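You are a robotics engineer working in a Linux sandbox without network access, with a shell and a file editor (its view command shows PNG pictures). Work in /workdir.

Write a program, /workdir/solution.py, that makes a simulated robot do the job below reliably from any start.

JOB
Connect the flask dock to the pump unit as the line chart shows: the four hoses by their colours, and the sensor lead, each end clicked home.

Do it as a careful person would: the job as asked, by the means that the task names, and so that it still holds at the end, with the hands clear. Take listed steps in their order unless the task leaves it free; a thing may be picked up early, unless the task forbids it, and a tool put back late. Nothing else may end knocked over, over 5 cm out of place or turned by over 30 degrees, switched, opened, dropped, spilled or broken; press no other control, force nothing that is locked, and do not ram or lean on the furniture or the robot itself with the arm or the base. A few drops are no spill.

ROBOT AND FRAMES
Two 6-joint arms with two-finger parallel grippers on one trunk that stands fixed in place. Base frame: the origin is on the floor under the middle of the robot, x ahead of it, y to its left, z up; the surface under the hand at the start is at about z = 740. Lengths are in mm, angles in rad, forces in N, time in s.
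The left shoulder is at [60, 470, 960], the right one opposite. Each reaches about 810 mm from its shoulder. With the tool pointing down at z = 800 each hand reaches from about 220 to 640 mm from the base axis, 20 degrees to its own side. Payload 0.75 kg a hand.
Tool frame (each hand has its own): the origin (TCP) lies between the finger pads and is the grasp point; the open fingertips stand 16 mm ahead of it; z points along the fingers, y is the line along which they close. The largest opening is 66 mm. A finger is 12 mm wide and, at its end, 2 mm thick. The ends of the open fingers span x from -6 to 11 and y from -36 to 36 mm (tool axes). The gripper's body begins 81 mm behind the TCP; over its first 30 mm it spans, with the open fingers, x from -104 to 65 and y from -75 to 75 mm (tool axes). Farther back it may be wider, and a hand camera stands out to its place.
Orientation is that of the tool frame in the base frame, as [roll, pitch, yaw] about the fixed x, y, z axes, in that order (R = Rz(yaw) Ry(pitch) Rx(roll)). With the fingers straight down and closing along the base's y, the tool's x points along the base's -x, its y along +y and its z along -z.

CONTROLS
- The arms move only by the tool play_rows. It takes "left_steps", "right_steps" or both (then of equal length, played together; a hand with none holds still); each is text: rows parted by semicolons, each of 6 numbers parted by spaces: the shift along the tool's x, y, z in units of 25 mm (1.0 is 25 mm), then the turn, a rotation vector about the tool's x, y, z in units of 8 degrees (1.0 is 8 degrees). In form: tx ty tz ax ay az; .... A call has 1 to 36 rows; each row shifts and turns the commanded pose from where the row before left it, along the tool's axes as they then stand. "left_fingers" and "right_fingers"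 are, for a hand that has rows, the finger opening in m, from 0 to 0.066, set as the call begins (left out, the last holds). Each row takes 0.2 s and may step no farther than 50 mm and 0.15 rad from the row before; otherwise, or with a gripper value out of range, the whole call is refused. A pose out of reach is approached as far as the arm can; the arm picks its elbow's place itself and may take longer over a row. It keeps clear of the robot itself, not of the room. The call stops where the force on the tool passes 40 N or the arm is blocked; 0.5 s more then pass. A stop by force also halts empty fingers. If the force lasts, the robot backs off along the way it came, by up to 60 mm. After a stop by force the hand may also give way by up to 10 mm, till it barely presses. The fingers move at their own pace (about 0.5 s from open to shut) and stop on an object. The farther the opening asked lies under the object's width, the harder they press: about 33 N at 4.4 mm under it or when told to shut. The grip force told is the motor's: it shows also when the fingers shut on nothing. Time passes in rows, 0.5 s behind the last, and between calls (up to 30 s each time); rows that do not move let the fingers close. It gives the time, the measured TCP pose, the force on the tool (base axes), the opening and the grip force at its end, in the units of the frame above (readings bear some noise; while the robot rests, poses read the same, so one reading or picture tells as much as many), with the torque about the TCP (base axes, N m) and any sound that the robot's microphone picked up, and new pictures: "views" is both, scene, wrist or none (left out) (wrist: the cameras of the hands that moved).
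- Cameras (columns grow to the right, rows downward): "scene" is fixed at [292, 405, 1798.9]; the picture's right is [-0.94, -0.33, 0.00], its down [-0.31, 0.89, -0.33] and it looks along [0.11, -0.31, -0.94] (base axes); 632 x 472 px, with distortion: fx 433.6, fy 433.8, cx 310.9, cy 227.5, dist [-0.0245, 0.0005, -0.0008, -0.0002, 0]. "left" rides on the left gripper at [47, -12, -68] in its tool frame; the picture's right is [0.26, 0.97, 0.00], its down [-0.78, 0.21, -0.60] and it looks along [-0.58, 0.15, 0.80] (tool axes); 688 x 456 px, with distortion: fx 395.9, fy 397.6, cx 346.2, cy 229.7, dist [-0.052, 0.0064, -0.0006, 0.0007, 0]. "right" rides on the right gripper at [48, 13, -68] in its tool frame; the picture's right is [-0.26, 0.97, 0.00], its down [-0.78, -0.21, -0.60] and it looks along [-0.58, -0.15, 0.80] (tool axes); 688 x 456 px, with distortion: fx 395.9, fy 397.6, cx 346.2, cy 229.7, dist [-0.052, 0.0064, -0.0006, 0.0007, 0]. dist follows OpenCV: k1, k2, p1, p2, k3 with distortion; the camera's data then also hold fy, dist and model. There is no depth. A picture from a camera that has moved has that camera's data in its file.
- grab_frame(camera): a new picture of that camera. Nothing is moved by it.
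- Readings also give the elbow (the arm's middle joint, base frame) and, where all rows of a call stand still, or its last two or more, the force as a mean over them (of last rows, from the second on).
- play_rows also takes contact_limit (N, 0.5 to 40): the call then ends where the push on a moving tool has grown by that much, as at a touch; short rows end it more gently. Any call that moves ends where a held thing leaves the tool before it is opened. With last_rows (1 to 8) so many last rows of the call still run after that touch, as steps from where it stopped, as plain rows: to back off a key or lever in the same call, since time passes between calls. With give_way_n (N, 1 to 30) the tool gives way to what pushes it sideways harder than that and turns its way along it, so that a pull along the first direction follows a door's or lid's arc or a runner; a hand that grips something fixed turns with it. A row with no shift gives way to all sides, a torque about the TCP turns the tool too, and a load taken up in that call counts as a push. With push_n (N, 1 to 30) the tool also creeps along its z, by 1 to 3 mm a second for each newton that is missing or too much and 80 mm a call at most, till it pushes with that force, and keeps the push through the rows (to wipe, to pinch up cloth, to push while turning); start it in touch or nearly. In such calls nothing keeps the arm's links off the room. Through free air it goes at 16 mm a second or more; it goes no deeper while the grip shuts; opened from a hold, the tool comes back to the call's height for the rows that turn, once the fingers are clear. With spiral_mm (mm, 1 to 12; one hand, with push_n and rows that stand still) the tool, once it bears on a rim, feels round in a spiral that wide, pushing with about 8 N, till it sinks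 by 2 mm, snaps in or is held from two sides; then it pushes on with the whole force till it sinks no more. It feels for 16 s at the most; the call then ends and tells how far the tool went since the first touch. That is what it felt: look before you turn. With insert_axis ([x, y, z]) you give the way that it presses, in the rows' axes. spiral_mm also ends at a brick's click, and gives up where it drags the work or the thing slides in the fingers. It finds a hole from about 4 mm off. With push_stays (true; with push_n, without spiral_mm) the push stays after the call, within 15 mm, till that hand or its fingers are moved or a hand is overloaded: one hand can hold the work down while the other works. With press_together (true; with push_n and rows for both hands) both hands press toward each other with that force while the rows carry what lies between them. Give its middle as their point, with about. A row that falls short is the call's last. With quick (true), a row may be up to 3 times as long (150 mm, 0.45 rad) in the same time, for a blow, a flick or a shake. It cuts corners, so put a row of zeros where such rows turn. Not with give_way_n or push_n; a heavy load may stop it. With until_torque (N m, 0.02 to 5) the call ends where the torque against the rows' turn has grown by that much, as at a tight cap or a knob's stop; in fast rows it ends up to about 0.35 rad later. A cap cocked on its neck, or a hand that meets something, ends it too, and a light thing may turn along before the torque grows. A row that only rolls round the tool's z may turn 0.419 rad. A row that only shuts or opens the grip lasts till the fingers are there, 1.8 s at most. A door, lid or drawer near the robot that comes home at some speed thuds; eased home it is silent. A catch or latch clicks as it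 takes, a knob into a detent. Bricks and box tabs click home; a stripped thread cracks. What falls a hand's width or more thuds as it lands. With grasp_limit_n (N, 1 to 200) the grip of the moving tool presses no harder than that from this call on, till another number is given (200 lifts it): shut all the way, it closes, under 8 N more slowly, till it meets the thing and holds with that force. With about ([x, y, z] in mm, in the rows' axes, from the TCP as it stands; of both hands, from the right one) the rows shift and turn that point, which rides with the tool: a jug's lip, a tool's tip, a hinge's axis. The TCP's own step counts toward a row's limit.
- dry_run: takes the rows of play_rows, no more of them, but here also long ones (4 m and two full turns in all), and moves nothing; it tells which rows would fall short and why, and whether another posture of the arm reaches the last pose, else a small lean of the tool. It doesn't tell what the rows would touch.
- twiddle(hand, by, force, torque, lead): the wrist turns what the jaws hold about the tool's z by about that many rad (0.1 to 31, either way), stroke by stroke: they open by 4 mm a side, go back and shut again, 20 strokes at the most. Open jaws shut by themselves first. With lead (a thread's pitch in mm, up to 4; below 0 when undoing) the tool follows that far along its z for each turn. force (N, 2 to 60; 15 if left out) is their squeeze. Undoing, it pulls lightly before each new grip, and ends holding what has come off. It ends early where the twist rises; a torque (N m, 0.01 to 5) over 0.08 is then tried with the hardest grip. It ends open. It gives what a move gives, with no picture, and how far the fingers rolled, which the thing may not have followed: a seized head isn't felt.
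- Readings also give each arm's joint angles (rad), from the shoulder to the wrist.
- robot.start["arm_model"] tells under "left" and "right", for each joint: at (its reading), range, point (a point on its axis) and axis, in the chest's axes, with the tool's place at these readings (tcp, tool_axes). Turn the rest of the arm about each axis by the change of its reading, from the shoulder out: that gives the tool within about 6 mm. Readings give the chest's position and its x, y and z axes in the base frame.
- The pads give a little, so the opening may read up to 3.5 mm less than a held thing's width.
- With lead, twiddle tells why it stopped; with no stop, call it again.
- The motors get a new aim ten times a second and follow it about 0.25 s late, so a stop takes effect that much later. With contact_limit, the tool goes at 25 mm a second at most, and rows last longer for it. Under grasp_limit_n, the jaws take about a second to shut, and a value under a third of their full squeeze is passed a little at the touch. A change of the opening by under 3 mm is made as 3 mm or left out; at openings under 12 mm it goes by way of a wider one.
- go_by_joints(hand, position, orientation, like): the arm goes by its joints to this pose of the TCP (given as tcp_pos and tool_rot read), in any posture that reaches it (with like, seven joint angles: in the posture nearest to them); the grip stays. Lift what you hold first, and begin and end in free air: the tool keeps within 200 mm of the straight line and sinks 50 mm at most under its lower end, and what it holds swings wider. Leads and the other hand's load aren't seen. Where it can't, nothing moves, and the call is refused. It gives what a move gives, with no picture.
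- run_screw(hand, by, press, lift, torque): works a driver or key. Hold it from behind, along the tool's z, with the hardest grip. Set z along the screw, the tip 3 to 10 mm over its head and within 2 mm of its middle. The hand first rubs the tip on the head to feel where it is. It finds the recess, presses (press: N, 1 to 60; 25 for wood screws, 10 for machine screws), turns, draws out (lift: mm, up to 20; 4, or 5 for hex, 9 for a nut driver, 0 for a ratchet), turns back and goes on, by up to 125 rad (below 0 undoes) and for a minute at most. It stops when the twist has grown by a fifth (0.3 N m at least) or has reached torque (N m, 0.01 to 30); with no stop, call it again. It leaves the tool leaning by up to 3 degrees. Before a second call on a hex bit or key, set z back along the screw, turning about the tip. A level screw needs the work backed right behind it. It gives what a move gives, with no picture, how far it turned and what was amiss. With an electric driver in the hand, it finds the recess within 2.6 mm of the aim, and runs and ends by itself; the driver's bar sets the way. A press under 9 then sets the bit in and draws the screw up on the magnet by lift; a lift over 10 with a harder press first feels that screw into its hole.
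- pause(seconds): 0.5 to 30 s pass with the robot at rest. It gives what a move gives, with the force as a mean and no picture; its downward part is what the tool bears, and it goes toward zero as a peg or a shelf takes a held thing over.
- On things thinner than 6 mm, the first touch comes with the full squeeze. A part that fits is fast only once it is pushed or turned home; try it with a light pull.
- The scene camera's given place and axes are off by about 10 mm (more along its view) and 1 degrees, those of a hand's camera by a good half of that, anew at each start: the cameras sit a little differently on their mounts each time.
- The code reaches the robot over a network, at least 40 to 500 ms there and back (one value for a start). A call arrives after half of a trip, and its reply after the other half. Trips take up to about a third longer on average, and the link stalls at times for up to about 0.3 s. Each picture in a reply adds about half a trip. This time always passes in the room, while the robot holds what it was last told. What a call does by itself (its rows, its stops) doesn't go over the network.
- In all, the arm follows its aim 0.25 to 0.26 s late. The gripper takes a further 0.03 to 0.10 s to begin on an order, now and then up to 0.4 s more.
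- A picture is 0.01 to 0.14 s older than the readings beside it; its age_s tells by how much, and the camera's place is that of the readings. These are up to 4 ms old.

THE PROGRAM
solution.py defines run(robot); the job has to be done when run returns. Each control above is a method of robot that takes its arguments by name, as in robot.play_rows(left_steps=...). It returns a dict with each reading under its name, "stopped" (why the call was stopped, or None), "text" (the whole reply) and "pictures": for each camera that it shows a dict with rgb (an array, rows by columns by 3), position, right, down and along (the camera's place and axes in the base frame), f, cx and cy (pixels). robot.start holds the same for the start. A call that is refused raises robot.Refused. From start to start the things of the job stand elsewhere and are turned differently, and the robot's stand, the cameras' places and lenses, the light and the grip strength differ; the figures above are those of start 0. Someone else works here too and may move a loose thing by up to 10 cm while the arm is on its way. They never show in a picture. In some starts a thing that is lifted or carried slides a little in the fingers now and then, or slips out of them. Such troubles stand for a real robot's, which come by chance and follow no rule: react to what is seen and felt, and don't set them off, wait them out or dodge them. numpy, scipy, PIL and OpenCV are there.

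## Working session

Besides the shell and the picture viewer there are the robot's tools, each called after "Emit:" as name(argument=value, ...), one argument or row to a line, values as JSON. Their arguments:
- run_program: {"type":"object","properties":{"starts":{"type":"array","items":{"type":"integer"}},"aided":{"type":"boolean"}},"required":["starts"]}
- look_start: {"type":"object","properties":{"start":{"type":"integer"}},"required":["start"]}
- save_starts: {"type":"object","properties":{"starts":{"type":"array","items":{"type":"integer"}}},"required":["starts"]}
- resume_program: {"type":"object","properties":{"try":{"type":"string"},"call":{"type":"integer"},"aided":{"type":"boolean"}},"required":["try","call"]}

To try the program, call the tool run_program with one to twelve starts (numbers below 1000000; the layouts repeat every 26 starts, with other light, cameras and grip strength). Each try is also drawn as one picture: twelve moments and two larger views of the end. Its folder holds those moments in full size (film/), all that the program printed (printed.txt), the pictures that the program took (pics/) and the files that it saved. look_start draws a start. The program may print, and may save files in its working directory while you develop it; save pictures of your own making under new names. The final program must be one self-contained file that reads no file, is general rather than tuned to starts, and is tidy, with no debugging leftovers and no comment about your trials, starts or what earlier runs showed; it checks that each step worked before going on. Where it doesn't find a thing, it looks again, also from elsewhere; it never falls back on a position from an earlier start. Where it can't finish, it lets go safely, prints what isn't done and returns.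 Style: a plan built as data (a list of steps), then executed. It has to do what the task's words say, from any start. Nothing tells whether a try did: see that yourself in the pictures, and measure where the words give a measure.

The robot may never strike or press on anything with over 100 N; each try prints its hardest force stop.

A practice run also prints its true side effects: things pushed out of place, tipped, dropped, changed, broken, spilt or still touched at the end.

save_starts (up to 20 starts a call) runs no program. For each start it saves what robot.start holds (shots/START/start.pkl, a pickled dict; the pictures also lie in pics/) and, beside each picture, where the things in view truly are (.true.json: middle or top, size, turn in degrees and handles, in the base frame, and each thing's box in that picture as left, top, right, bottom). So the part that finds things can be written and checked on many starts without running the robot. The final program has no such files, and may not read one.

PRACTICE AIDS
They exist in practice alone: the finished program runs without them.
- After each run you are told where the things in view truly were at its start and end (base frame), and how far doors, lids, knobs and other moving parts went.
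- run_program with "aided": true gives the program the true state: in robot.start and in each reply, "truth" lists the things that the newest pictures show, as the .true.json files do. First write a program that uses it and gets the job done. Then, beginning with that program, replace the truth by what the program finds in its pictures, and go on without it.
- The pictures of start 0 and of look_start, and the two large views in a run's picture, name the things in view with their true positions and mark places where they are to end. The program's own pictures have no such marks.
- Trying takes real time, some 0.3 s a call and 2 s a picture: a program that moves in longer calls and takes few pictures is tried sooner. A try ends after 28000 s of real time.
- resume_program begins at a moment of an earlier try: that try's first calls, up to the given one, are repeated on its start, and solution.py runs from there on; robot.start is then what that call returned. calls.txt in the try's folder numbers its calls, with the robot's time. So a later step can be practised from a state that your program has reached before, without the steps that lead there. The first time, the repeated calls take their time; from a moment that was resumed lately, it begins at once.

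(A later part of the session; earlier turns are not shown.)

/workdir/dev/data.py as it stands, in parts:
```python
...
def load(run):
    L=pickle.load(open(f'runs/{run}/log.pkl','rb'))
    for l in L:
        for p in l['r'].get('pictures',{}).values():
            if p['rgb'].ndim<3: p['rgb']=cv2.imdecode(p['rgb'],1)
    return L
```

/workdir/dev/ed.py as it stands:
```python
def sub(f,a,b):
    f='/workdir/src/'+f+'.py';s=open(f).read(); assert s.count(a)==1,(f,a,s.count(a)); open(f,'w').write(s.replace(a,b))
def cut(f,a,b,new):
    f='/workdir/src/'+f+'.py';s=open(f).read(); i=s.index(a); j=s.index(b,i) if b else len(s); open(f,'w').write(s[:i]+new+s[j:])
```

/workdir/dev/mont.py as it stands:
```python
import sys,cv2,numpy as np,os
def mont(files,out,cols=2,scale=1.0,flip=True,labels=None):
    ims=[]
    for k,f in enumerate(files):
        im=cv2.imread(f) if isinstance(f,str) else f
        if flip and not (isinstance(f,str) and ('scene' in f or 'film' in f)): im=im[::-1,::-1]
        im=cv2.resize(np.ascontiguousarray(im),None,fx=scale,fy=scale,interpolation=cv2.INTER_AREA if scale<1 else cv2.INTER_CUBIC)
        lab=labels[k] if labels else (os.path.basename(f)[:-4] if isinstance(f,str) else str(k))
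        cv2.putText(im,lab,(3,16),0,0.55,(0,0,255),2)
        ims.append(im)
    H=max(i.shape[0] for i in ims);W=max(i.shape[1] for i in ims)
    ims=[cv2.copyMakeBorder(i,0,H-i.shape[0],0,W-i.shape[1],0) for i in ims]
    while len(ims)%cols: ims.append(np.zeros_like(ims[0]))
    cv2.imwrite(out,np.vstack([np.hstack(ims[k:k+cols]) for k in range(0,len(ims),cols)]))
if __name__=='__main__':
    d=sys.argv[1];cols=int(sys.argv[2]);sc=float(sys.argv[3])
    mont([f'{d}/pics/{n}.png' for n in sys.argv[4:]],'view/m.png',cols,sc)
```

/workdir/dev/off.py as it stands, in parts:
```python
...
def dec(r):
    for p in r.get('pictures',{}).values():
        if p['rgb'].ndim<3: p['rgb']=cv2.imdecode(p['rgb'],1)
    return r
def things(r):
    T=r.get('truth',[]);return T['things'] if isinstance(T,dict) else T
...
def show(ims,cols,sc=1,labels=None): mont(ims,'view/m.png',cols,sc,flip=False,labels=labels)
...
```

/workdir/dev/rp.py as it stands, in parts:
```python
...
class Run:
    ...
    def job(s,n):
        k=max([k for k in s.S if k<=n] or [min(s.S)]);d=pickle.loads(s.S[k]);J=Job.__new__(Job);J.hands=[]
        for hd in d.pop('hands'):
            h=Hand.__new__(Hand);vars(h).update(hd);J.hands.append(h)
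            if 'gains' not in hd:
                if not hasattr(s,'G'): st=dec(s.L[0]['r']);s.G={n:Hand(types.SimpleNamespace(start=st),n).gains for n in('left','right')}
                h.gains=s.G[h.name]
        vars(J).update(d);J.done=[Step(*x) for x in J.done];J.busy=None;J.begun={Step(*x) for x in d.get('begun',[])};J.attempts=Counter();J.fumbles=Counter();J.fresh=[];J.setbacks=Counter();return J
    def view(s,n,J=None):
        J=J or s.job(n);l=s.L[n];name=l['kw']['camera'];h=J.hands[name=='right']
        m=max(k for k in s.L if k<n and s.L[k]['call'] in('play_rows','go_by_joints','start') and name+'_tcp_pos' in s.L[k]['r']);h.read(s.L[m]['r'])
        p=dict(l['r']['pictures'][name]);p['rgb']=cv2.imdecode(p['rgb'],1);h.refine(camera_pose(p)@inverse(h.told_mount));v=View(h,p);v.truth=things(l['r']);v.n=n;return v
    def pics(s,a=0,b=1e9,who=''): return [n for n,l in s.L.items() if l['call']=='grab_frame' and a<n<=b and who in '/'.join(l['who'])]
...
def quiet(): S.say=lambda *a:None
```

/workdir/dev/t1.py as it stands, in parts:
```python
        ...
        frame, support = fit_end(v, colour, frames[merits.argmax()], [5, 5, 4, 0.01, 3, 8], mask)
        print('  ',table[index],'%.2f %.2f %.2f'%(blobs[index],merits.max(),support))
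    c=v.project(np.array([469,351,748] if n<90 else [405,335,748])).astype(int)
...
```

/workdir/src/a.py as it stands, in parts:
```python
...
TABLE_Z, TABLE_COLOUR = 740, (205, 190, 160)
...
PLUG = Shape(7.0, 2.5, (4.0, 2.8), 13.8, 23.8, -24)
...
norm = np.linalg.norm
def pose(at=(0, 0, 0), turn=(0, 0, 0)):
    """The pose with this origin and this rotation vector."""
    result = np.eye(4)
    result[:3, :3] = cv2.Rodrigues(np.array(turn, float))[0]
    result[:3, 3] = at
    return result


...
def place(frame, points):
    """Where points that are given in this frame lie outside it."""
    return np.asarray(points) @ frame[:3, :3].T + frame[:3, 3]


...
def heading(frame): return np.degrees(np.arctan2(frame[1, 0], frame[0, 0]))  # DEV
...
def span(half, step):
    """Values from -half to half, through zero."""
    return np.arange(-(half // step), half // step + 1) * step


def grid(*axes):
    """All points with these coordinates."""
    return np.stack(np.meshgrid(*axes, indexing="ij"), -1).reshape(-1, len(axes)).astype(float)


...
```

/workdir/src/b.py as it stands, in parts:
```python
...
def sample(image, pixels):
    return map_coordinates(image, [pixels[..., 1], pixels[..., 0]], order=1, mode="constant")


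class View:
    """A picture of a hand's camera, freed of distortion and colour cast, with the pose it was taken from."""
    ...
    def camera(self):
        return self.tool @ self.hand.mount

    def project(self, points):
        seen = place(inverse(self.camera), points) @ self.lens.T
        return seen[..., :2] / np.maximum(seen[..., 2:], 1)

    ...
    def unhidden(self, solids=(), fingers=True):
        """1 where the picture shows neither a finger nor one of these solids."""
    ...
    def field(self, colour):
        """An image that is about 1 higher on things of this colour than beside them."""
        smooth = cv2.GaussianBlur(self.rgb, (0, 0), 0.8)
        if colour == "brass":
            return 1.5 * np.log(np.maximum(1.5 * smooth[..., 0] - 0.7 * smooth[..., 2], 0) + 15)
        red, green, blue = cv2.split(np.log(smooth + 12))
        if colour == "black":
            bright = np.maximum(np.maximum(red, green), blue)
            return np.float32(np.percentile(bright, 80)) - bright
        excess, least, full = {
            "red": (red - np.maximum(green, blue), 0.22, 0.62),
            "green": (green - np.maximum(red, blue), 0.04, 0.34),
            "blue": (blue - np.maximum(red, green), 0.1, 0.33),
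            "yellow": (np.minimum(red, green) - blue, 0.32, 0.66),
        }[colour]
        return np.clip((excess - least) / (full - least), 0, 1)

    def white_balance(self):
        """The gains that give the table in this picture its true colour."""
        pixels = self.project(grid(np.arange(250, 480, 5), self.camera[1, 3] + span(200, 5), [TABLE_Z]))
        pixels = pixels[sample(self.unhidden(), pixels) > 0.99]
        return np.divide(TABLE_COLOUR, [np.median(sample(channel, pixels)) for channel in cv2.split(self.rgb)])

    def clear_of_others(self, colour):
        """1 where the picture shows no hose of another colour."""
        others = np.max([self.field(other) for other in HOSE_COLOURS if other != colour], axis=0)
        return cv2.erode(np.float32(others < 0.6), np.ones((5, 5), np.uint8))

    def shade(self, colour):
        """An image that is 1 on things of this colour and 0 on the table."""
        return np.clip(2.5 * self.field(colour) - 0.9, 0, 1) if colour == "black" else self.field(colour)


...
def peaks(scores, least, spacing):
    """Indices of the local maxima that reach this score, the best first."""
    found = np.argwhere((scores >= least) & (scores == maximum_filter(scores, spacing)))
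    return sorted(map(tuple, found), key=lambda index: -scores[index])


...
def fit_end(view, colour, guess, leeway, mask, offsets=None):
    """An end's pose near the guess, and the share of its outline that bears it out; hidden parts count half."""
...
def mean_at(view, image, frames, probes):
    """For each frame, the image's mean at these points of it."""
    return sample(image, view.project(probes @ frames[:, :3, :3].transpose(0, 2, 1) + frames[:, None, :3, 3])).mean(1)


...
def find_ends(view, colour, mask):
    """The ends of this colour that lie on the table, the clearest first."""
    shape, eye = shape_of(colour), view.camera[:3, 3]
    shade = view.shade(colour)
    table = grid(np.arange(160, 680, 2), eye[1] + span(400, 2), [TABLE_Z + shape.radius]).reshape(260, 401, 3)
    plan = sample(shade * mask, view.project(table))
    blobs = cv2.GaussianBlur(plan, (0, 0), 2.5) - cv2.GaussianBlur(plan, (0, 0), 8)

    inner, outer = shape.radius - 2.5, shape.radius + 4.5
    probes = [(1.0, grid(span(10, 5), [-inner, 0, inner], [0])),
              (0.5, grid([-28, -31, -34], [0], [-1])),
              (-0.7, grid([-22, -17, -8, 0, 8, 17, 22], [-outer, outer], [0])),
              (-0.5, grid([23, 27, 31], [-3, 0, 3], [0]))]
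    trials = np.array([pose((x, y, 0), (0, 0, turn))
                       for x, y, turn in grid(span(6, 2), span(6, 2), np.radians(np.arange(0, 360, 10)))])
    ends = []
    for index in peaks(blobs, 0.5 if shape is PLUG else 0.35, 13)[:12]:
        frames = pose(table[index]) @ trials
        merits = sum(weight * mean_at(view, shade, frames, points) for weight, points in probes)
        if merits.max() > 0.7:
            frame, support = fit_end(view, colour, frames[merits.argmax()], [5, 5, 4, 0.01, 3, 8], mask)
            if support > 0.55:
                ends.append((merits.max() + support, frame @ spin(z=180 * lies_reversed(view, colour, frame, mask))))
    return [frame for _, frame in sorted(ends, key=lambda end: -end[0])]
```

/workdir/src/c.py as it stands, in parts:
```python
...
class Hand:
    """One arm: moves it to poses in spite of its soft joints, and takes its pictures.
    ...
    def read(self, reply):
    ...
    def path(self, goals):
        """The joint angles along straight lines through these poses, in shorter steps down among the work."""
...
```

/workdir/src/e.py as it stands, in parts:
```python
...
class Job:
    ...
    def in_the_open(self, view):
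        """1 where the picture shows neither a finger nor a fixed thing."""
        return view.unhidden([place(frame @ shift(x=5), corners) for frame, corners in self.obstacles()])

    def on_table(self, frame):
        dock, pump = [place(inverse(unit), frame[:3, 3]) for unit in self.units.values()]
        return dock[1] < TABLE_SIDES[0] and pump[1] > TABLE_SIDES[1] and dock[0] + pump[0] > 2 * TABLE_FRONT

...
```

View /workdir/view/m.png

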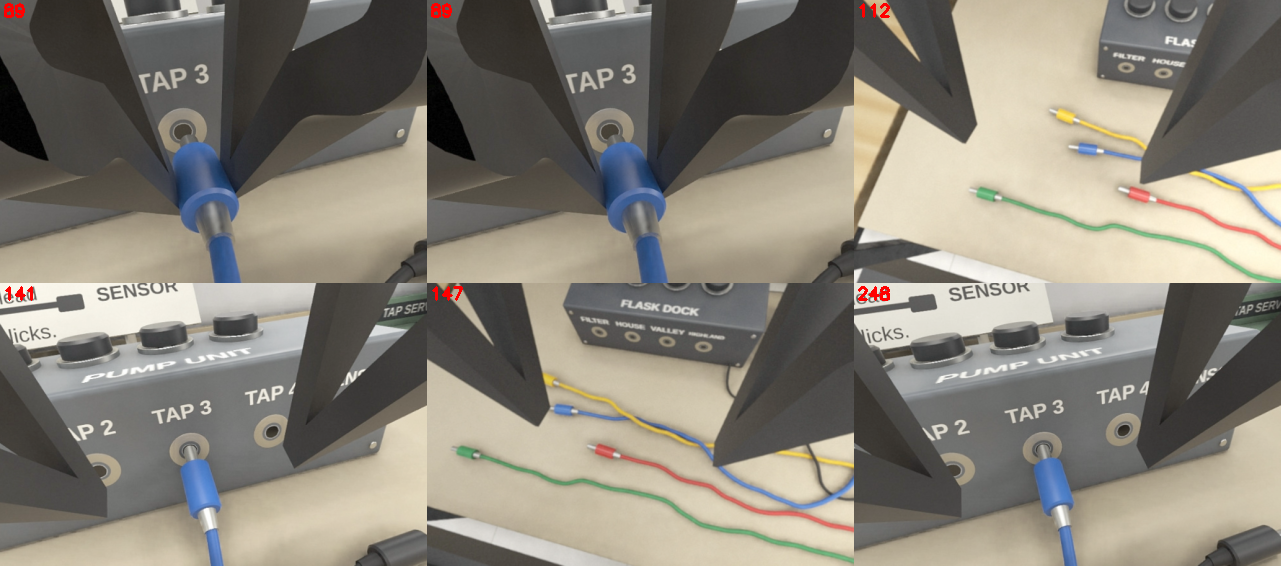

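```bash
cd /workdir && cat > dev/t3.py <<'E'
import re,glob,numpy as np,sys
np.set_printoptions(precision=1,suppress=True,linewidth=200)
A={s:{1:48,16:48,24:48,0:98,7:98,8:98,18:98,20:98,23:98,5:198,6:248}.get(s,148) for s in range(26)}
Y={'FILTER':212,'HOUSE':157,'VALLEY':102,'HIGHLAND':47,'TAP 1':-103,'TAP 2':-158,'TAP 3':-213,'TAP 4':-268,'SENSOR':-325.5}
num=lambda s:np.array([float(x) for x in re.findall(r'-?\d+\.?\d*',s)])
ins=[]
for f in sorted(sum((glob.glob(f'runs/{r}_*/out.txt') for r in (sys.argv[1:] or ['037','038','039'])),[])):
    run=f.split('/')[1];seed=int(run.split('start')[1].split('_')[0])%26
    for l in open(f):
        if l.startswith('STEP'): step=l.strip().split(' ',3)[3];miss=None
        m=re.match(r'(\d+) \S+ ([lr]) t',l)
        if m: n,hand=m.groups()
        s=l.strip()
        if s.startswith('miss'): miss=num(s.split(']')[0]);true=num(s.split('TRUE')[1]) if 'TRUE' in s else None
        if s.startswith('entered'): cur=dict(run=run,n=n,hand=hand,step=step,miss=miss,true=true,y=A[seed]+Y[step],seq=[]);ins.append(cur)
        m=re.match(r'(entered|searched|pushed \d+|relaxed) \[(.*?)\]',s)
        if m and ins and miss is not None: cur['seq'].append((m.group(1),num(m.group(2))))
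if __name__=='__main__':
    for h in 'lr':
      for lo,hi in ((-400,-150),(-150,-30),(-30,100),(100,260),(260,600)):
        I=[i for i in ins if i['hand']==h and lo<=i['y']<hi]
        if I: print(h,lo,hi,len(I),'direct',sum(i['seq'][0][1][0]>=3 for i in I),'miss',np.mean([i['miss'] for i in I],0),'entered(missed)',np.mean([i['seq'][0][1] for i in I if i['seq'][0][1][0]<3] or [0],0))
    for i in ins:
        if i['seq'][0][1][0]<3: print(i['run'][:3],i['run'][9:],i['n'],i['hand'],i['y'],i['miss'],'|',' '.join('%s%s'%(w[0]+w[7:] if w[0]=='p' else w[0],'(%.1f %.1f %.1f)'%tuple(t)) for w,t in i['seq'][:5] ))
E
python3 dev/t3.py
```

```text
l -150 -30 1 direct 1 miss [-4.2 -0.4  0.3] entered(missed) 0.0
l -30 100 28 direct 21 miss [-3.8  0.1 -0.1] entered(missed) [ 2.3 -0.8 -0.8]
l 100 260 73 direct 67 miss [-3.8  0.1  0.1] entered(missed) [ 1.9 -0.  -1.1]
l 260 600 67 direct 65 miss [-4.   0.2 -0. ] entered(missed) [ 2.5  0.2 -1.5]
r -400 -150 43 direct 32 miss [-4.  -0.2 -0.1] entered(missed) [ 2.4  0.6 -1.1]
r -150 -30 69 direct 47 miss [-3.8 -0.1  0. ] entered(missed) [ 1.6  1.9 -0.4]
r -30 100 40 direct 20 miss [-3.8  0.   0.1] entered(missed) [ 1.6  1.6 -0.4]
037 134 145 r -10 [-4.1 -0.6  0.3] | e(1.1 2.4 1.9) s(1.4 1.7 1.3) s(1.5 1.6 1.2) p12(1.4 1.7 0.7) s(2.4 -0.9 0.1)
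037 134 242 r -65 [-4.6  0.4 -0.5] | e(2.5 -0.0 -1.1) s(5.4 -1.1 -0.6) p12(11.2 -0.9 -0.9) p18(15.1 -1.0 -1.4) p23(19.1 -0.8 -2.2)
037 134 408 r -120 [-3.5  0.  -0.2] | e(1.5 2.8 -1.4) s(3.1 -0.9 -1.2) p12(8.6 -0.3 -0.1) p18(11.1 -0.2 -1.0) p23(18.4 -0.4 -1.8)
037 135 399 r -127.5 [-4.3  0.6 -0.3] | e(1.8 2.0 -0.7) s(4.0 -0.0 -1.3) p12(6.1 -0.2 -1.5) p18(10.7 -0.1 -1.6) p20(11.4 -0.2 -1.7)
037 136 165 l 460 [-3.4 -0.7  0.1] | e(2.1 0.4 -2.1) s(4.6 0.1 -1.4) p12(10.8 0.3 -1.5) p18(16.4 0.2 -1.3) p20(16.9 0.8 -2.3)
037 136 200 l 145 [-3.1  1.  -0.1] | e(1.6 -0.4 -1.5) s(5.1 0.1 -0.5) p12(10.5 0.4 -0.8) p18(13.3 0.1 -1.1) p23(17.4 0.2 -1.6)
037 136 271 l 90 [-4.1  0.1 -0.5] | e(2.9 -0.2 -0.9) s(5.9 0.2 -0.1) p12(12.1 0.4 -0.3) p18(15.2 0.3 -0.8) p23(18.5 0.2 -1.4)
037 136 332 l -20 [-4.4  0.2 -0.3] | e(2.8 -0.8 -1.3) s(5.5 0.4 -0.3) p12(10.7 0.1 -0.5) p18(14.7 -0.2 -1.4) p23(19.0 -0.2 -1.9)
037 136 372 r -77.5 [-3.5  0.8 -0.5] | e(2.0 1.6 0.4) s(2.8 -0.1 -0.2) p12(5.6 -0.1 -0.6) p18(10.4 -0.1 0.2) p20(11.0 0.2 -0.3)
037 137 374 r -60 [-3.1 -0.8 -0.1] | e(2.4 -0.1 -1.1) s(5.5 -1.1 -0.8) p12(10.3 -0.8 -1.4) p18(16.5 -0.9 -1.5) p20(16.6 -0.7 -2.0)
037 139 221 r -10 [-2.8 -0.7  0.7] | e(2.5 0.6 -1.1) s(6.0 -0.3 -0.8) p12(10.8 -0.3 -1.4) p18(15.1 -0.5 -1.6) p23(17.8 -0.5 -2.4)
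037 140 248 r 45 [-3.5  1.   0.5] | e(1.9 0.8 -1.2) s(5.1 -0.6 -0.7) p12(10.5 -0.9 -0.6) p18(15.0 -0.7 -0.1) p23(17.5 -0.1 -0.7)
037 140 279 r -120 [-3.8  0.1  0.1] | e(1.7 3.1 -0.2) s(1.4 2.6 -0.0) s(1.4 2.6 -0.4) s(2.9 -0.2 -0.7) p12(11.4 -0.3 -0.3)
037 140 351 r -10 [-3.8  0.2 -0.8] | e(2.2 0.7 -1.4) s(5.5 0.1 -0.8) p12(11.0 -0.3 -1.3) p18(15.3 -0.4 -0.8) p23(17.9 -0.1 -1.0)
037 141 173 r -65 [-4.8 -0.8 -0.6] | e(0.4 3.7 0.8) s(3.2 -0.5 -0.2) p12(8.8 -0.2 0.2) p18(11.2 0.3 0.1) p23(17.0 0.5 -0.6)
037 141 350 r -177.5 [-3.8 -0.4  0.2] | e(2.7 0.4 -1.0) s(4.3 -0.2 -1.9) p12(7.8 0.1 -2.0) p18(10.8 0.1 -2.6) p20(12.6 0.2 -2.7)
037 142 128 r -65 [-4.3  0.2  0.4] | e(1.0 2.9 -0.5) s(1.1 1.1 1.0) p12(1.2 1.1 0.8) s(2.4 -0.8 -0.5) p18(10.1 -0.9 1.2)
037 142 358 r -177.5 [-4.4 -1.1 -0.1] | e(2.5 -0.6 -2.0) s(3.1 -0.4 -1.4) p12(8.6 -0.1 -1.6) p18(10.7 -0.3 -1.5) p20(10.9 -0.1 -1.8)
037 144 142 l -10 [-3.  -0.7  0.6] | e(0.7 -3.9 0.2) s(3.5 -0.2 -1.0) p12(10.5 -0.6 -0.7) p18(14.6 -1.0 -1.1) p23(17.4 -1.0 -1.6)
037 144 237 r 45 [-3.2 -0.4  0.1] | e(1.4 2.7 -0.7) s(4.9 -0.9 -0.5) p12(7.6 -1.3 -0.6) p18(11.4 -1.0 -0.6) p23(18.8 -1.1 -1.0)
037 144 354 r -177.5 [-2.9 -1.  -0.5] | e(2.8 0.5 -0.7) s(4.1 -0.7 -1.4) p12(7.0 -0.7 -1.6) p18(11.4 -1.2 -1.5) p20(11.6 -1.2 -1.6)
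037 145 351 r -120 [-5.2 -1.7 -1. ] | e(1.3 3.4 -1.1) s(4.8 -0.1 -0.8) p12(11.0 -0.3 -0.8) p18(15.6 0.2 -1.4) p23(18.7 0.2 -2.2)
037 145 383 r -177.5 [-4.  -0.4  0.2] | e(2.9 0.9 -0.8) s(3.5 0.2 -1.0) p12(5.6 0.2 -1.8) p18(8.7 0.2 -1.9) p23(11.4 0.5 -1.7)
037 151 245 r -65 [-3.6  0.1 -1.1] | e(1.9 1.6 0.5) s(2.0 1.9 0.7) s(2.0 1.8 0.4) p12(2.3 1.7 0.2) s(2.4 2.4 -0.8)
037 151 304 l 45 [-3.2  0.9 -0.2] | e(1.7 -0.4 -1.4) s(4.9 0.1 -0.8) p12(10.1 0.5 -1.1) p18(16.1 0.4 -1.2) p20(16.8 0.3 -1.7)
038 148 271 l 145 [-4.   0.7 -0.3] | e(1.4 -0.4 -1.2) s(4.0 -0.0 -0.8) p12(9.6 -0.0 -0.8) p18(14.1 0.1 -1.2) p23(17.1 -0.3 -1.7)
038 149 350 r -10 [-4.2  0.4  0.1] | e(0.3 2.7 0.8) s(3.7 -0.8 -0.6) p12(9.9 -1.0 -0.1) p18(14.4 -1.0 0.1) p23(17.4 -0.9 0.1)
038 149 381 r -177.5 [-3.2 -0.1 -0.1] | e(2.4 0.8 -0.7) s(3.9 -0.5 -0.7) p12(5.0 -0.7 -1.0) p18(9.1 -0.8 0.3) p23(11.1 -0.6 -0.1)
038 150 140 r -115 [-4.4 -0.5 -0.8] | e(0.7 2.7 -0.5) s(0.4 1.8 -0.6) p12(0.5 2.1 -0.7) s(3.1 -1.0 -1.6) p18(11.2 -0.7 0.6)
038 150 242 l 200 [-3.3  0.1  0.7] | e(1.9 0.1 -1.0) s(5.0 0.2 -0.8) p12(9.7 0.0 -0.6) p18(12.7 -0.4 -0.4) p23(17.7 -0.3 -0.5)
038 150 299 r -60 [-3.8 -0.4 -0.7] | e(2.2 0.2 -1.1) s(4.4 -0.5 -1.2) p12(10.3 -0.1 -1.1) p18(15.4 0.0 -1.2) p20(16.9 0.3 -1.3)
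038 152 394 r -10 [-3.6  0.1 -0.2] | e(2.5 0.2 -0.5) s(4.6 -0.8 -0.8) p12(9.8 -0.3 -0.0) p18(13.4 -0.4 -0.8) p23(17.8 -0.3 -1.6)
038 153 150 r -5 [-4.6 -0.4 -0.4] | e(2.7 0.4 -0.8) s(5.4 -0.1 -0.7) p12(11.1 -0.4 -0.7) p18(14.1 -0.5 -1.0) p23(18.2 -0.6 -1.4)
038 154 127 r -165 [-3.3 -0.4 -0.2] | e(1.1 1.9 -0.7) s(2.2 -0.9 -1.0) p12(5.8 -0.3 0.2) p18(10.7 -0.1 0.4) p23(15.9 0.2 -0.5)
038 155 93 r 45 [-4.2  0.8  0.3] | e(2.2 0.9 -0.8) s(5.2 -0.7 -0.4) p12(8.8 -1.1 0.1) p18(13.3 -0.5 -0.4) p23(18.7 -0.2 -0.9)
038 155 347 r -10 [-3.6 -0.1 -0.9] | e(2.3 0.7 -1.1) s(4.5 -0.5 -0.8) p12(10.3 -0.3 -1.0) p18(15.1 -0.4 -1.2) p20(17.0 -0.3 -1.3)
038 156 224 r -60 [-3.5  0.1  0.5] | e(2.6 -0.1 -0.8) s(5.2 -0.9 -0.4) p12(10.0 -1.1 -0.6) p18(14.4 -1.3 -0.3) p23(17.1 -1.1 -0.6)
038 157 273 l 95 [-3.5 -0.   0.4] | e(2.9 -0.1 -0.7) s(5.7 0.3 -0.6) p12(11.1 0.5 -0.5) p18(15.1 0.4 -0.8) p23(18.6 0.7 -1.8)
038 158 174 r 45 [-3.7  0.6  0. ] | e(1.2 3.8 1.2) s(3.8 0.1 -1.1) p12(9.5 -0.8 -0.1) p18(10.9 -0.6 -0.6) p23(16.3 -0.9 -1.4)
038 158 420 r -177.5 [-4.7 -0.4 -0.8] | e(2.1 0.7 -0.3) s(2.9 -0.3 -0.5) p12(6.0 -0.7 -1.8) p18(11.1 -0.9 -1.2) p20(11.5 -0.8 -1.6)
038 160 110 l 195 [-3.2 -0.6  0.8] | e(1.8 0.2 -0.6) s(4.8 0.9 0.6) p12(8.5 0.9 0.1) p18(12.4 0.6 -0.4) p23(17.2 0.7 -1.2)
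038 160 228 l 45 [-2.9 -0.6 -0.4] | e(2.6 -0.1 -1.3) s(5.8 0.7 -0.7) p12(11.0 0.6 -1.2) p18(17.1 0.7 -1.7) p20(17.3 0.6 -2.2)
038 160 329 l 250 [-4.  -0.1  0.2] | e(2.7 -0.1 -1.2) s(5.3 0.3 -0.2) p12(10.1 0.4 -0.6) p18(14.7 0.3 -0.9) p23(18.3 0.4 -1.7)
039 155563 395 r -127.5 [-3.4  0.3 -0. ] | e(2.8 0.8 -1.0) s(5.4 0.2 -2.5) p12(10.4 -0.0 -2.6) p16(11.1 0.1 -2.7) r(10.8 -0.1 -2.3)
039 173 233 r -10 [-3.3 -0.1 -0.6] | e(0.9 3.5 0.2) s(1.2 2.2 0.9) s(1.2 1.9 0.2) p12(1.4 1.6 -0.2) s(1.3 2.5 -1.0)
039 173 245 r -10 [-4.5  0.1 -0.5] | e(1.0 3.4 0.7) s(1.2 1.5 0.2) p12(1.4 1.3 -0.1) s(1.5 2.6 0.4) s(1.4 1.2 0.5)
039 173 407 r -120 [-3.9  0.5 -0.5] | e(1.2 3.5 0.8) s(1.4 1.7 1.0) p12(1.6 1.3 0.6) s(1.5 1.8 -0.2) p18(2.2 1.1 -0.5)
039 266677 391 r -10 [-4.2  0.6  0.9] | e(0.1 3.1 -0.1) s(1.8 -0.6 -0.7) p12(9.8 -1.0 -0.0) p18(13.0 -1.4 -0.4) p23(17.2 -1.2 -0.5)
039 266677 456 r -177.5 [-3.   0.9  0.3] | e(2.4 0.3 -1.0) s(3.1 -0.4 -1.4) p12(4.7 -0.3 -1.7) p18(8.2 -0.5 -1.1) p23(11.9 -0.7 -1.6)
039 31337 796 r -5 [-5.  -0.1 -0.8] | e(2.9 0.6 -0.2) s(5.1 0.1 -0.1) p12(9.0 0.1 -0.2) p18(13.7 -0.4 -0.1) p23(16.6 -0.2 -0.5)
039 377783 98 r -65 [-3.7 -0.3  0.6] | e(0.3 2.5 0.1) s(0.4 0.4 1.4) p12(0.6 0.5 1.2) s(0.4 0.5 1.7) p18(1.1 0.4 0.5)
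039 377783 493 r -65 [-2.8 -0.2  0.2] | e(0.4 3.7 0.8) s(1.2 0.0 -0.3) p12(9.4 -0.5 0.2) p18(13.0 0.4 -0.6) p23(18.1 0.3 -2.1)
039 377783 639 l 250 [-3.  -0.4  0.4] | e(2.1 0.3 -1.0) s(5.1 0.3 0.0) p12(9.2 0.8 -0.3) p18(12.5 1.1 0.1) p23(17.8 1.0 -0.3)
039 377783 674 r -10 [-3.4 -0.2  0.9] | e(-0.1 4.3 0.4) s(3.3 0.1 -0.8) p12(9.4 -0.2 -0.4) p18(13.4 0.4 -0.6) p23(16.5 0.6 -0.6)
039 377783 800 r -177.5 [-5.1 -0.5 -0.9] | e(2.9 0.9 -1.6) s(4.3 -0.0 -1.3) p12(7.7 0.3 -1.4) p18(10.5 0.4 -1.5) p16(10.7 0.6 -1.7)
039 488899 440 r -120 [-4.4  0.   0.2] | e(1.1 2.0 -0.7) s(5.0 -0.6 -0.5) p12(10.9 -0.7 -0.4) p18(14.2 -0.9 -0.4) p23(19.3 -1.1 -1.0)
039 488899 477 r -10 [-4.3 -0.2 -0.6] | e(1.4 2.1 -0.5) s(4.8 -0.9 -1.1) p12(11.6 -1.2 -0.6) p18(13.8 -1.3 -0.5) p23(18.7 -0.9 -1.8)
039 500011 264 r -70 [-4.   0.3 -0.4] | e(1.1 3.2 -0.3) s(1.1 2.7 -0.4) s(0.9 2.1 -1.0) s(0.9 2.1 -0.9) s(4.7 -0.7 -1.6)
039 500011 350 l 40 [-3.4 -0.8 -0.7] | e(2.4 0.2 -0.4) s(4.4 0.2 -0.2) p12(7.7 0.3 -0.5) p18(11.9 0.3 0.1) p23(17.6 0.2 -0.5)
039 611113 224 r -10 [-2.7 -1.1 -0.1] | e(1.4 -0.8 -2.0) s(5.3 -1.6 -1.2) p12(10.5 -1.7 -1.6) p18(16.1 -2.0 -1.2) p16(17.1 -1.8 -1.5)
039 722230 118 l 305 [-3.8  0.1  0.6] | e(2.8 0.0 -0.9) s(5.4 0.5 -0.4) p12(10.9 0.3 -0.5) p18(14.9 0.6 -1.0) p23(18.0 0.6 -1.5)
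039 722230 306 r -65 [-3.5 -0.   0.3] | e(1.1 2.6 -0.2) s(2.8 -1.0 -0.6) p12(9.4 -0.7 0.8) p18(13.5 -1.0 -0.1) p23(18.7 -0.9 -1.5)
039 833351 373 r -177.5 [-4.9  0.1  0.1] | e(1.9 0.6 -1.4) s(3.4 0.1 -0.5) p12(5.9 -0.0 -0.6) p18(9.5 -0.3 -0.5) p16(9.7 -0.3 -1.0)
039 944459 151 r 45 [-4.5 -0.1 -1.1] | e(2.3 0.6 -0.9) s(5.2 -0.0 -0.9) p12(10.2 -0.2 -0.8) p18(13.4 -0.4 -0.8) p23(17.4 -0.3 -1.4)
039 944459 229 r -10 [-3.4  0.3  0.1] | e(2.5 0.3 -1.1) s(4.9 -0.6 -0.8) p12(8.6 -0.4 -0.3) p18(11.6 -0.6 -0.1) p23(15.8 -0.6 -0.5)
039 944459 363 r -120 [-3.6  0.2  0.7] | e(2.7 0.0 -1.1) s(4.4 -0.7 -0.8) p12(7.3 -0.7 -0.7) p18(12.3 -0.3 -0.6) p23(18.5 -0.5 -1.4)
039 999983 495 r -60 [-4.   0.6  0.9] | e(2.5 0.4 -1.0) s(5.5 -0.4 -0.6) p12(10.6 -0.6 -0.5) p18(15.3 -0.3 -0.5) p23(18.7 -0.6 -1.4)
039 999983 550 r -227.5 [-4.3 -0.4 -0.9] | e(2.9 0.2 -1.9) s(3.5 -0.5 -1.3) p12(5.9 -0.2 -1.0) p18(9.4 -0.6 -0.2) p16(11.2 -0.5 -0.5)
```

```bash
cd /workdir && cp -r src src_old6 && cat > dev/t4.py <<'E'
from rp import *
quiet()
np.set_printoptions(precision=3)
def starts():
    for p in sorted(glob.glob('shots/*/start.pkl')): yield p.split('/')[1],pickle.load(open(p,'rb'))
    for p in sorted(glob.glob('runs/039_*/log.pkl')): yield p.split('/')[1],dec(pickle.load(open(p,'rb'))[0]['r'])
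rows=[]
for name,st in starts():
    for hn in('left','right'):
        h=Hand(types.SimpleNamespace(start=st),hn);g=h.gains;h.gains=1;v=View(h,st['pictures'][hn])
        px=v.project(grid(np.arange(250,480,5),v.camera[1,3]+span(200,5),[TABLE_Z]));px=px[sample(v.unhidden(),px)>.99]
        C=np.stack([sample(c,px) for c in cv2.split(v.rgb)],-1)
        fm=cv2.erode(v.unhidden(fingers=False)-v.unhidden(),np.ones((41,41)))>.5
        F=np.median(v.rgb[fm],0)
        rows.append((name,hn,255*g,(C.max(1)>250).mean(),F,np.log(F*g/(F*g)[0])[1:]))
rows.sort(key=lambda r:r[2][1])
for r in rows[:10]+rows[-4:]: print(*r)
A=np.array([r[5] for r in rows]);print(len(rows),A.mean(0),A.std(0))
E
python3 dev/t4.py
```

```text
039_start31337 left [205.155 190.27  169.271] 0.790045766590389 [90. 87. 82.] [-0.109 -0.285]
112 right [206.034 194.6   183.715] 0.5948996655518395 [57. 58. 58.] [-0.04  -0.097]
25 right [211.998 203.666 199.051] 0.34922089825847846 [57. 59. 59.] [-0.006 -0.029]
159 left [210.786 205.939 200.474] 0.4501133786848073 [54. 53. 51.] [-0.042 -0.107]
039_start611113 left [221.77  214.848 206.609] 0.21031004856182295 [57. 57. 55.] [-0.032 -0.107]
118 right [217.801 218.603 208.553] 0.10641200545702592 [108. 105. 106.] [-0.024 -0.062]
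146 left [226.081 224.954 220.449] 0.01609118337244385 [55. 53. 53.] [-0.042 -0.062]
159 right [236.538 225.574 213.992] 0.0034482758620689655 [46. 47. 46.] [-0.026 -0.1  ]
131 left [233.618 227.46  226.668] 0.003808717731696995 [52. 53. 51.] [-0.008 -0.05 ]
105 right [232.641 227.669 226.665] 0.03816793893129771 [61. 62. 58.] [-0.005 -0.076]
147 right [328.451 333.263 342.052] 0.0 [44. 43. 41.] [-0.008 -0.03 ]
039_start722230 right [310.183 335.545 351.813] 0.0 [36. 32. 28.] [-0.039 -0.125]
039_start999983 right [334.323 352.744 359.949] 0.0 [49. 45. 41.] [-0.032 -0.104]
147 left [344.881 359.654 367.568] 0.0 [37. 34. 32.] [-0.043 -0.081]
196 [-0.026 -0.089] [0.021 0.043]
```

```bash
cd /workdir && cat > dev/t5.py <<'E'
from ed import *
cut('b','    def white_balance','    def clear_of_others','''    def white_balance(self):
        """The gains that give the table in this picture its true colour, where it is bare and not burnt out."""
        pixels = self.project(grid(np.arange(250, 480, 5), self.camera[1, 3] + span(200, 5), [TABLE_Z]))
        pixels = pixels[sample(self.unhidden(), pixels) > 0.99]
        colours = np.transpose([sample(channel, pixels) for channel in cv2.split(self.rgb)])
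        bare = colours[colours.min(1) > 0.7 * np.median(colours.min(1))]
        return TABLE_COLOUR / np.median(bare[bare.max(1) <= max(250, np.percentile(bare.max(1), 3))], axis=0)

''')
sub('b','''"blue": (blue - np.maximum(red, green), 0.1, 0.33),''','''"blue": (blue - np.maximum(red, (red + green) / 2), 0.13, 0.45),''')
sub('b','0.5 if shape is PLUG else 0.35, 13','0.5 if shape is PLUG else 0.3, 13')
E
python3 dev/t5.py; python3 dev/t4.py
cat > dev/fe.py <<'E'
# fe.py SRC exposure runs...: recall and false finds of find_ends in the first overview pictures
import sys,glob,types,os,pickle,numpy as np,cv2
src,k=sys.argv[1],float(sys.argv[2])
import off
S=off.S;exec(compile(''.join(open(f).read() for f in sorted(glob.glob(src+'/[a-z].py'))),'main','exec'),S.__dict__);off.__dict__.update({a:b for a,b in S.__dict__.items() if not a.startswith('__')})
from rp import *
quiet()
hit=Counter();false=Counter();sup={}
for run in sum(([os.path.basename(p) for p in sorted(glob.glob(f'runs/{r}*'))] for r in sys.argv[3:]),[]):
    R=Run(run);J=R.job(min(R.S));st=dec(R.L[0]['r']);K={}
    T=[t for n in R.pics(0,52) for t in things(R.L[n]['r'])];C={}
    for i,t in enumerate(T):
        if t['name'].endswith(' hose'): C[t['name'].split()[0]]=np.array(t['corners'])
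        if t['name']=='sensor plug': C['black']=np.array([t['centre']])
    for h in J.hands:
        g=Hand(types.SimpleNamespace(start=st),h.name).gains
        K[h.name]=1 if k==0 else 255*g[1]/k
        p=st['pictures'][h.name];p['rgb']=np.clip(p['rgb']*float(K[h.name]),0,255).astype(np.uint8)
        h.gains=Hand(types.SimpleNamespace(start=st),h.name).gains
    first=[i for i,l in enumerate(R.lines) if 'arm fits' in l][0];n0=int(R.lines[first+1].split()[0])
    for n in R.pics(n0)[:7]:
        name=R.L[n]['kw']['camera'];p=R.L[n]['r']['pictures'][name]
        p['rgb']=cv2.imencode('.bmp',np.clip(cv2.imdecode(p['rgb'],1)*float(K[name]),0,255).astype(np.uint8))[1]
        v=R.view(n,J);mask=J.in_the_open(v)
        for c in C:
            for e in filter(J.on_table,find_ends(v,c,mask)):
                at=e[:3,3] if c=='black' else place(e,[-24,0,0])
                if norm(C[c]-at,axis=1).min()<28: hit[c]+=1
                else: false[c]+=1;print('false',run,n,c,e[:3,3].round(),round(heading(e)))
print(src,k,dict(hit),'false',dict(false))
E
(time python3 dev/fe.py src_old6 0 039 038) 2>&1 | grep -v -e user -e sys -e '^$' & python3 dev/fe.py src 0 039 038; wait
```

```text
25 right [217.074 208.834 205.006] 0.34922089825847846 [57. 59. 59.] [-0.004 -0.023]
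159 left [216.927 212.21  208.153] 0.4501133786848073 [54. 53. 51.] [-0.041 -0.098]
039_start611113 left [223.95  216.542 208.967] 0.21031004856182295 [57. 57. 55.] [-0.034 -0.105]
112 right [224.189 217.449 205.602] 0.5948996655518395 [57. 58. 58.] [-0.013 -0.069]
118 right [217.253 217.524 207.504] 0.10641200545702592 [108. 105. 106.] [-0.027 -0.065]
159 right [234.443 222.9   210.257] 0.0034482758620689655 [46. 47. 46.] [-0.029 -0.109]
039_start31337 left [226.789 223.073 202.225] 0.790045766590389 [90. 87. 82.] [-0.05  -0.208]
131 left [230.953 223.45  221.771] 0.003808717731696995 [52. 53. 51.] [-0.014 -0.06 ]
146 left [225.412 223.787 218.879] 0.01609118337244385 [55. 53. 53.] [-0.044 -0.066]
138 left [238.516 225.412 219.156] 0.0011383039271485487 [59. 61. 57.] [-0.023 -0.119]
147 right [321.886 325.922 335.204] 0.0 [44. 43. 41.] [-0.011 -0.03 ]
039_start722230 right [307.159 330.787 345.46 ] 0.0 [36. 32. 28.] [-0.044 -0.134]
039_start999983 right [325.946 341.054 349.811] 0.0 [49. 45. 41.] [-0.04  -0.108]
147 left [341.396 353.61  362.744] 0.0 [37. 34. 32.] [-0.049 -0.085]
196 [-0.03  -0.092] [0.02  0.041]
src_old6 0.0 {'red': 104, 'green': 139, 'blue': 94, 'yellow': 117, 'black': 50} false {}
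real	2m12.246s
src 0.0 {'red': 104, 'green': 139, 'blue': 95, 'yellow': 118, 'black': 50} false {}
```

```bash
cd /workdir && (python3 dev/fe.py src_old6 170 039; python3 dev/fe.py src 0 039; python3 dev/fe.py src 400 039) & (python3 dev/fe.py src 170 039; python3 dev/fe.py src 150 039; python3 dev/fe.py src 190 039); wait
```

```text
src_old6 170.0 {'red': 50, 'green': 67, 'yellow': 62, 'blue': 12, 'black': 6} false {}
false 039_start999983 41 red [486. 330. 750.] 100
src 170.0 {'red': 50, 'green': 67, 'blue': 44, 'yellow': 60, 'black': 6} false {'red': 1}
src 150.0 {'red': 46, 'green': 67, 'blue': 24, 'yellow': 57, 'black': 1} false {}
src 0.0 {'red': 50, 'green': 67, 'blue': 46, 'yellow': 62, 'black': 24} false {}
src 400.0 {'red': 50, 'green': 67, 'blue': 46, 'yellow': 62, 'black': 25} false {}
src 190.0 {'red': 50, 'green': 67, 'blue': 45, 'yellow': 62, 'black': 16} false {}
```

```bash
cd /workdir && cat > dev/ds.py <<'E'
from rp import *
quiet()
def dataset(k,*runs,count=7):
  for run in sum(([os.path.basename(p) for p in sorted(glob.glob(f'runs/{r}*'))] for r in runs),[]):
    R=Run(run);J=R.job(min(R.S));st=dec(R.L[0]['r']);K={}
    T=[t for n in R.pics(0,52) for t in things(R.L[n]['r'])];C={}
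    for i,t in enumerate(T):
        if t['name'].endswith(' hose'): C[t['name'].split()[0]]=np.array(t['corners'])
        if t['name']=='sensor plug': C['black']=np.array([t['centre']])
    for h in J.hands:
        g=Hand(types.SimpleNamespace(start=st),h.name).gains
        K[h.name]=1 if k==0 else 255*g[1]/k
        p=st['pictures'][h.name];p['rgb']=np.clip(p['rgb']*float(K[h.name]),0,255).astype(np.uint8)
        h.gains=Hand(types.SimpleNamespace(start=st),h.name).gains
    first=[i for i,l in enumerate(R.lines) if 'arm fits' in l][0];n0=int(R.lines[first+1].split()[0])
    for n in R.pics(n0)[:count]:
        name=R.L[n]['kw']['camera'];p=R.L[n]['r']['pictures'][name]
        p['rgb']=cv2.imencode('.bmp',np.clip(cv2.imdecode(p['rgb'],1)*float(K[name]),0,255).astype(np.uint8))[1]
        yield run,n,J,R.view(n,J),C
E
cat > dev/t6.py <<'E'
from ds import *
k=float(sys.argv[1]);ims=[];lab=[]
for run,n,J,v,C in dataset(k,'039'):
    mask=J.in_the_open(v);colour='black';shape=PLUG;eye=v.camera[:3,3];shade=v.shade(colour);F=v.field(colour)
    table = grid(np.arange(160, 680, 2), eye[1] + span(400, 2), [TABLE_Z + shape.radius]).reshape(260, 401, 3)
    plan = sample(shade * mask, v.project(table))
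    blobs = cv2.GaussianBlur(plan, (0, 0), 2.5) - cv2.GaussianBlur(plan, (0, 0), 8)
    inner, outer = shape.radius - 2.5, shape.radius + 4.5
    probes = [(1.0, grid(span(10, 5), [-inner, 0, inner], [0])),(0.5, grid([-28, -31, -34], [0], [-1])),(-0.7, grid([-22, -17, -8, 0, 8, 17, 22], [-outer, outer], [0])),(-0.5, grid([23, 27, 31], [-3, 0, 3], [0]))]
    trials = np.array([pose((x, y, 0), (0, 0, turn)) for x, y, turn in grid(span(6, 2), span(6, 2), np.radians(np.arange(0, 360, 10)))])
    fm=cv2.erode(v.unhidden(fingers=False)-v.unhidden(),np.ones((41,41)))>.5
    for index in peaks(blobs,0.25,13)[:12]:
        frames = pose(table[index]) @ trials
        merits = sum(weight * mean_at(v, shade, frames, points) for weight, points in probes)
        if merits.max()<.45: continue
        frame, support = fit_end(v, colour, frames[merits.argmax()], [5, 5, 4, 0.01, 3, 8], mask)
        ok=norm(C['black'][0]-frame[:3,3])<25
        if J.on_table(frame) and support>.45:
            f=sample(F,v.project(place(frame,grid(span(10,2),span(4,1),[0]))))
            print(run[9:],n,'OK ' if ok else 'BAD','%.2f %.2f %.2f'%(blobs[index],merits.max(),support),'dark',np.percentile(f,[10,50,90]).round(2).tolist(),'finger %.2f'%np.median(F[fm]))
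            c=v.project(frame[:3,3]);ims+=[cv2.resize(cv2.getRectSubPix(x,(70,50),tuple(c)),None,fx=2,fy=2) for x in (np.clip(v.rgb[...,::-1],0,255).astype(np.uint8),(np.dstack([shade]*3)*255).astype(np.uint8))];lab+=[run[9:],'']
if k: show(ims[:48],8,1,lab)
E
python3 dev/t6.py 0 > /tmp/a & python3 dev/t6.py 170 > /tmp/b; wait; sed -E 's/([0-9]\.[0-9][0-9])[0-9]+/\1/g' /tmp/a; echo; sed -E 's/([0-9]\.[0-9][0-9])[0-9]+/\1/g' /tmp/b
```

```text
155563 37 BAD 0.45 0.97 0.48 dark [1.2, 1.25, 1.34] finger 1.27
155563 46 OK  0.60 1.47 1.00 dark [0.82, 0.89, 1.07] finger 1.24
155563 48 OK  0.61 1.46 1.00 dark [0.72, 0.79, 1.04] finger 1.26
173 37 BAD 0.41 1.06 0.47 dark [0.74, 1.12, 1.25] finger 1.24
173 46 OK  0.59 1.50 1.00 dark [0.82, 0.86, 1.07] finger 1.33
173 48 OK  0.60 1.48 1.00 dark [0.74, 0.86, 1.08] finger 1.31
266677 37 BAD 0.41 1.03 0.51 dark [0.83, 1.2, 1.3] finger 1.30
266677 39 BAD 0.31 1.09 0.58 dark [0.53, 0.82, 1.02] finger 1.32
266677 39 BAD 0.27 1.21 0.52 dark [0.79, 1.09, 1.13] finger 1.32
266677 41 BAD 0.28 0.98 0.47 dark [1.11, 1.14, 1.18] finger 1.36
266677 46 OK  0.62 1.30 0.67 dark [0.81, 0.95, 1.16] finger 1.37
266677 48 OK  0.59 1.49 1.00 dark [0.71, 0.84, 1.08] finger 1.40
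266677 50 OK  0.58 1.50 0.87 dark [0.69, 0.86, 1.06] finger 1.41
31337 39 BAD 0.31 1.00 0.45 dark [0.68, 1.01, 1.14] finger 0.95
31337 48 BAD 0.39 1.21 0.47 dark [0.61, 0.77, 0.84] finger 1.11
31337 50 OK  0.55 1.46 1.00 dark [0.68, 0.75, 1.04] finger 1.11
31337 52 OK  0.52 1.37 0.89 dark [0.59, 0.73, 1.01] finger 1.08
377783 37 BAD 0.43 1.02 0.56 dark [0.74, 1.19, 1.32] finger 1.25
377783 39 BAD 0.32 1.13 0.59 dark [0.55, 0.91, 1.08] finger 1.25
377783 41 BAD 0.30 1.22 0.49 dark [0.76, 1.11, 1.16] finger 1.27
377783 46 OK  0.56 1.41 1.00 dark [0.66, 0.77, 1.02] finger 1.26
377783 46 BAD 0.28 1.24 0.51 dark [0.57, 0.78, 0.85] finger 1.26
377783 48 OK  0.58 1.45 0.85 dark [0.67, 0.81, 1.02] finger 1.28
377783 48 BAD 0.28 1.25 0.57 dark [0.62, 0.76, 0.82] finger 1.28
488899 39 BAD 0.25 1.04 0.57 dark [0.41, 0.81, 0.96] finger 1.18
488899 46 BAD 0.30 0.91 0.51 dark [0.24, 0.39, 1.06] finger 1.23
488899 48 OK  0.57 1.49 1.00 dark [0.73, 0.77, 0.99] finger 1.25
488899 50 OK  0.59 1.46 0.87 dark [0.71, 0.79, 0.93] finger 1.27
500011 46 OK  0.59 1.48 1.00 dark [0.76, 0.87, 1.06] finger 1.33
500011 46 BAD 0.28 1.15 0.45 dark [0.5, 0.74, 0.75] finger 1.33
500011 48 OK  0.56 1.45 1.00 dark [0.63, 0.79, 1.08] finger 1.37
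611113 46 OK  0.56 1.48 1.00 dark [0.71, 0.84, 0.96] finger 1.27
611113 48 OK  0.50 1.37 1.00 dark [0.59, 0.71, 0.97] finger 1.29
722230 39 BAD 0.31 1.20 0.53 dark [0.75, 1.14, 1.18] finger 1.34
722230 39 BAD 0.29 1.09 0.57 dark [0.5, 0.88, 1.05] finger 1.34
722230 41 BAD 0.28 1.21 0.60 dark [0.8, 1.2, 1.25] finger 1.35
722230 46 OK  0.59 1.48 1.00 dark [0.85, 0.94, 1.17] finger 1.42
722230 48 OK  0.59 1.48 1.00 dark [0.69, 0.88, 1.19] finger 1.42
833351 39 BAD 0.49 1.11 0.46 dark [0.67, 1.23, 1.37] finger 1.26
833351 46 OK  0.60 1.50 1.00 dark [0.91, 0.94, 1.11] finger 1.26
833351 46 BAD 0.30 1.17 0.51 dark [0.77, 0.84, 0.9] finger 1.26
833351 48 OK  0.61 1.50 1.00 dark [0.75, 0.81, 1.08] finger 1.27
944459 41 BAD 0.30 1.21 0.45 dark [0.7, 1.09, 1.14] finger 1.26
944459 46 OK  0.58 1.49 1.00 dark [0.8, 0.87, 0.96] finger 1.27
944459 48 OK  0.59 1.48 1.00 dark [0.72, 0.8, 0.93] finger 1.25
999983 41 BAD 0.28 1.03 0.54 dark [0.68, 0.82, 0.89] finger 1.17
999983 50 OK  0.55 1.47 1.00 dark [0.68, 0.79, 1.02] finger 1.16
999983 52 OK  0.58 1.48 0.89 dark [0.71, 0.88, 1.06] finger 1.18

155563 46 OK  0.49 1.12 1.00 dark [0.6, 0.66, 0.85] finger 1.03
155563 48 OK  0.47 1.18 1.00 dark [0.52, 0.59, 0.85] finger 1.07
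173 37 BAD 0.32 1.14 0.47 dark [0.54, 0.9, 1.04] finger 1.03
173 46 OK  0.52 1.40 1.00 dark [0.68, 0.72, 0.95] finger 1.20
173 48 OK  0.50 1.37 1.00 dark [0.6, 0.72, 0.95] finger 1.19
266677 37 BAD 0.33 1.10 0.54 dark [0.7, 1.04, 1.14] finger 1.14
266677 39 BAD 0.26 0.95 0.59 dark [0.28, 0.66, 0.85] finger 1.17
266677 39 BAD 0.25 1.13 0.55 dark [0.83, 0.85, 0.88] finger 1.17
266677 48 OK  0.43 1.19 1.00 dark [0.44, 0.58, 0.82] finger 1.16
266677 50 OK  0.37 1.26 0.87 dark [0.42, 0.6, 0.81] finger 1.18
31337 50 OK  0.40 0.98 1.00 dark [0.44, 0.51, 0.81] finger 0.88
377783 39 BAD 0.33 1.11 0.46 dark [0.87, 0.92, 1.03] finger 1.01
377783 46 OK  0.46 1.27 1.00 dark [0.55, 0.66, 0.93] finger 1.17
377783 46 BAD 0.26 1.01 0.47 dark [0.5, 0.66, 0.75] finger 1.17
377783 48 OK  0.47 1.28 0.85 dark [0.54, 0.68, 0.91] finger 1.17
488899 48 OK  0.41 1.07 1.00 dark [0.54, 0.58, 0.8] finger 1.07
488899 50 OK  0.40 1.16 0.87 dark [0.54, 0.62, 0.77] finger 1.11
500011 39 BAD 0.34 0.91 0.47 dark [0.12, 0.39, 0.87] finger 1.29
500011 46 OK  0.53 1.37 1.00 dark [0.64, 0.76, 0.96] finger 1.24
500011 48 OK  0.41 1.26 1.00 dark [0.44, 0.6, 0.9] finger 1.21
611113 37 BAD 0.29 1.03 0.46 dark [0.89, 0.95, 1.11] finger 1.10
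611113 46 OK  0.48 1.27 1.00 dark [0.56, 0.7, 0.82] finger 1.13
611113 48 OK  0.32 1.06 1.00 dark [0.37, 0.49, 0.77] finger 1.10
722230 39 BAD 0.26 1.04 0.46 dark [0.93, 0.97, 1.03] finger 1.16
722230 46 OK  0.53 1.28 1.00 dark [0.64, 0.73, 0.96] finger 1.23
722230 48 OK  0.46 1.28 1.00 dark [0.48, 0.67, 1.0] finger 1.25
833351 39 BAD 0.47 1.11 0.49 dark [0.61, 1.17, 1.33] finger 1.20
833351 46 OK  0.56 1.46 1.00 dark [0.72, 0.76, 0.94] finger 1.10
833351 48 OK  0.47 1.28 1.00 dark [0.56, 0.62, 0.9] finger 1.10
944459 41 BAD 0.26 1.18 0.45 dark [0.58, 0.97, 1.03] finger 1.14
944459 46 OK  0.55 1.47 1.00 dark [0.71, 0.78, 0.87] finger 1.19
944459 48 OK  0.46 1.34 1.00 dark [0.56, 0.65, 0.78] finger 1.11
999983 50 OK  0.40 0.98 1.00 dark [0.39, 0.51, 0.75] finger 0.89
```

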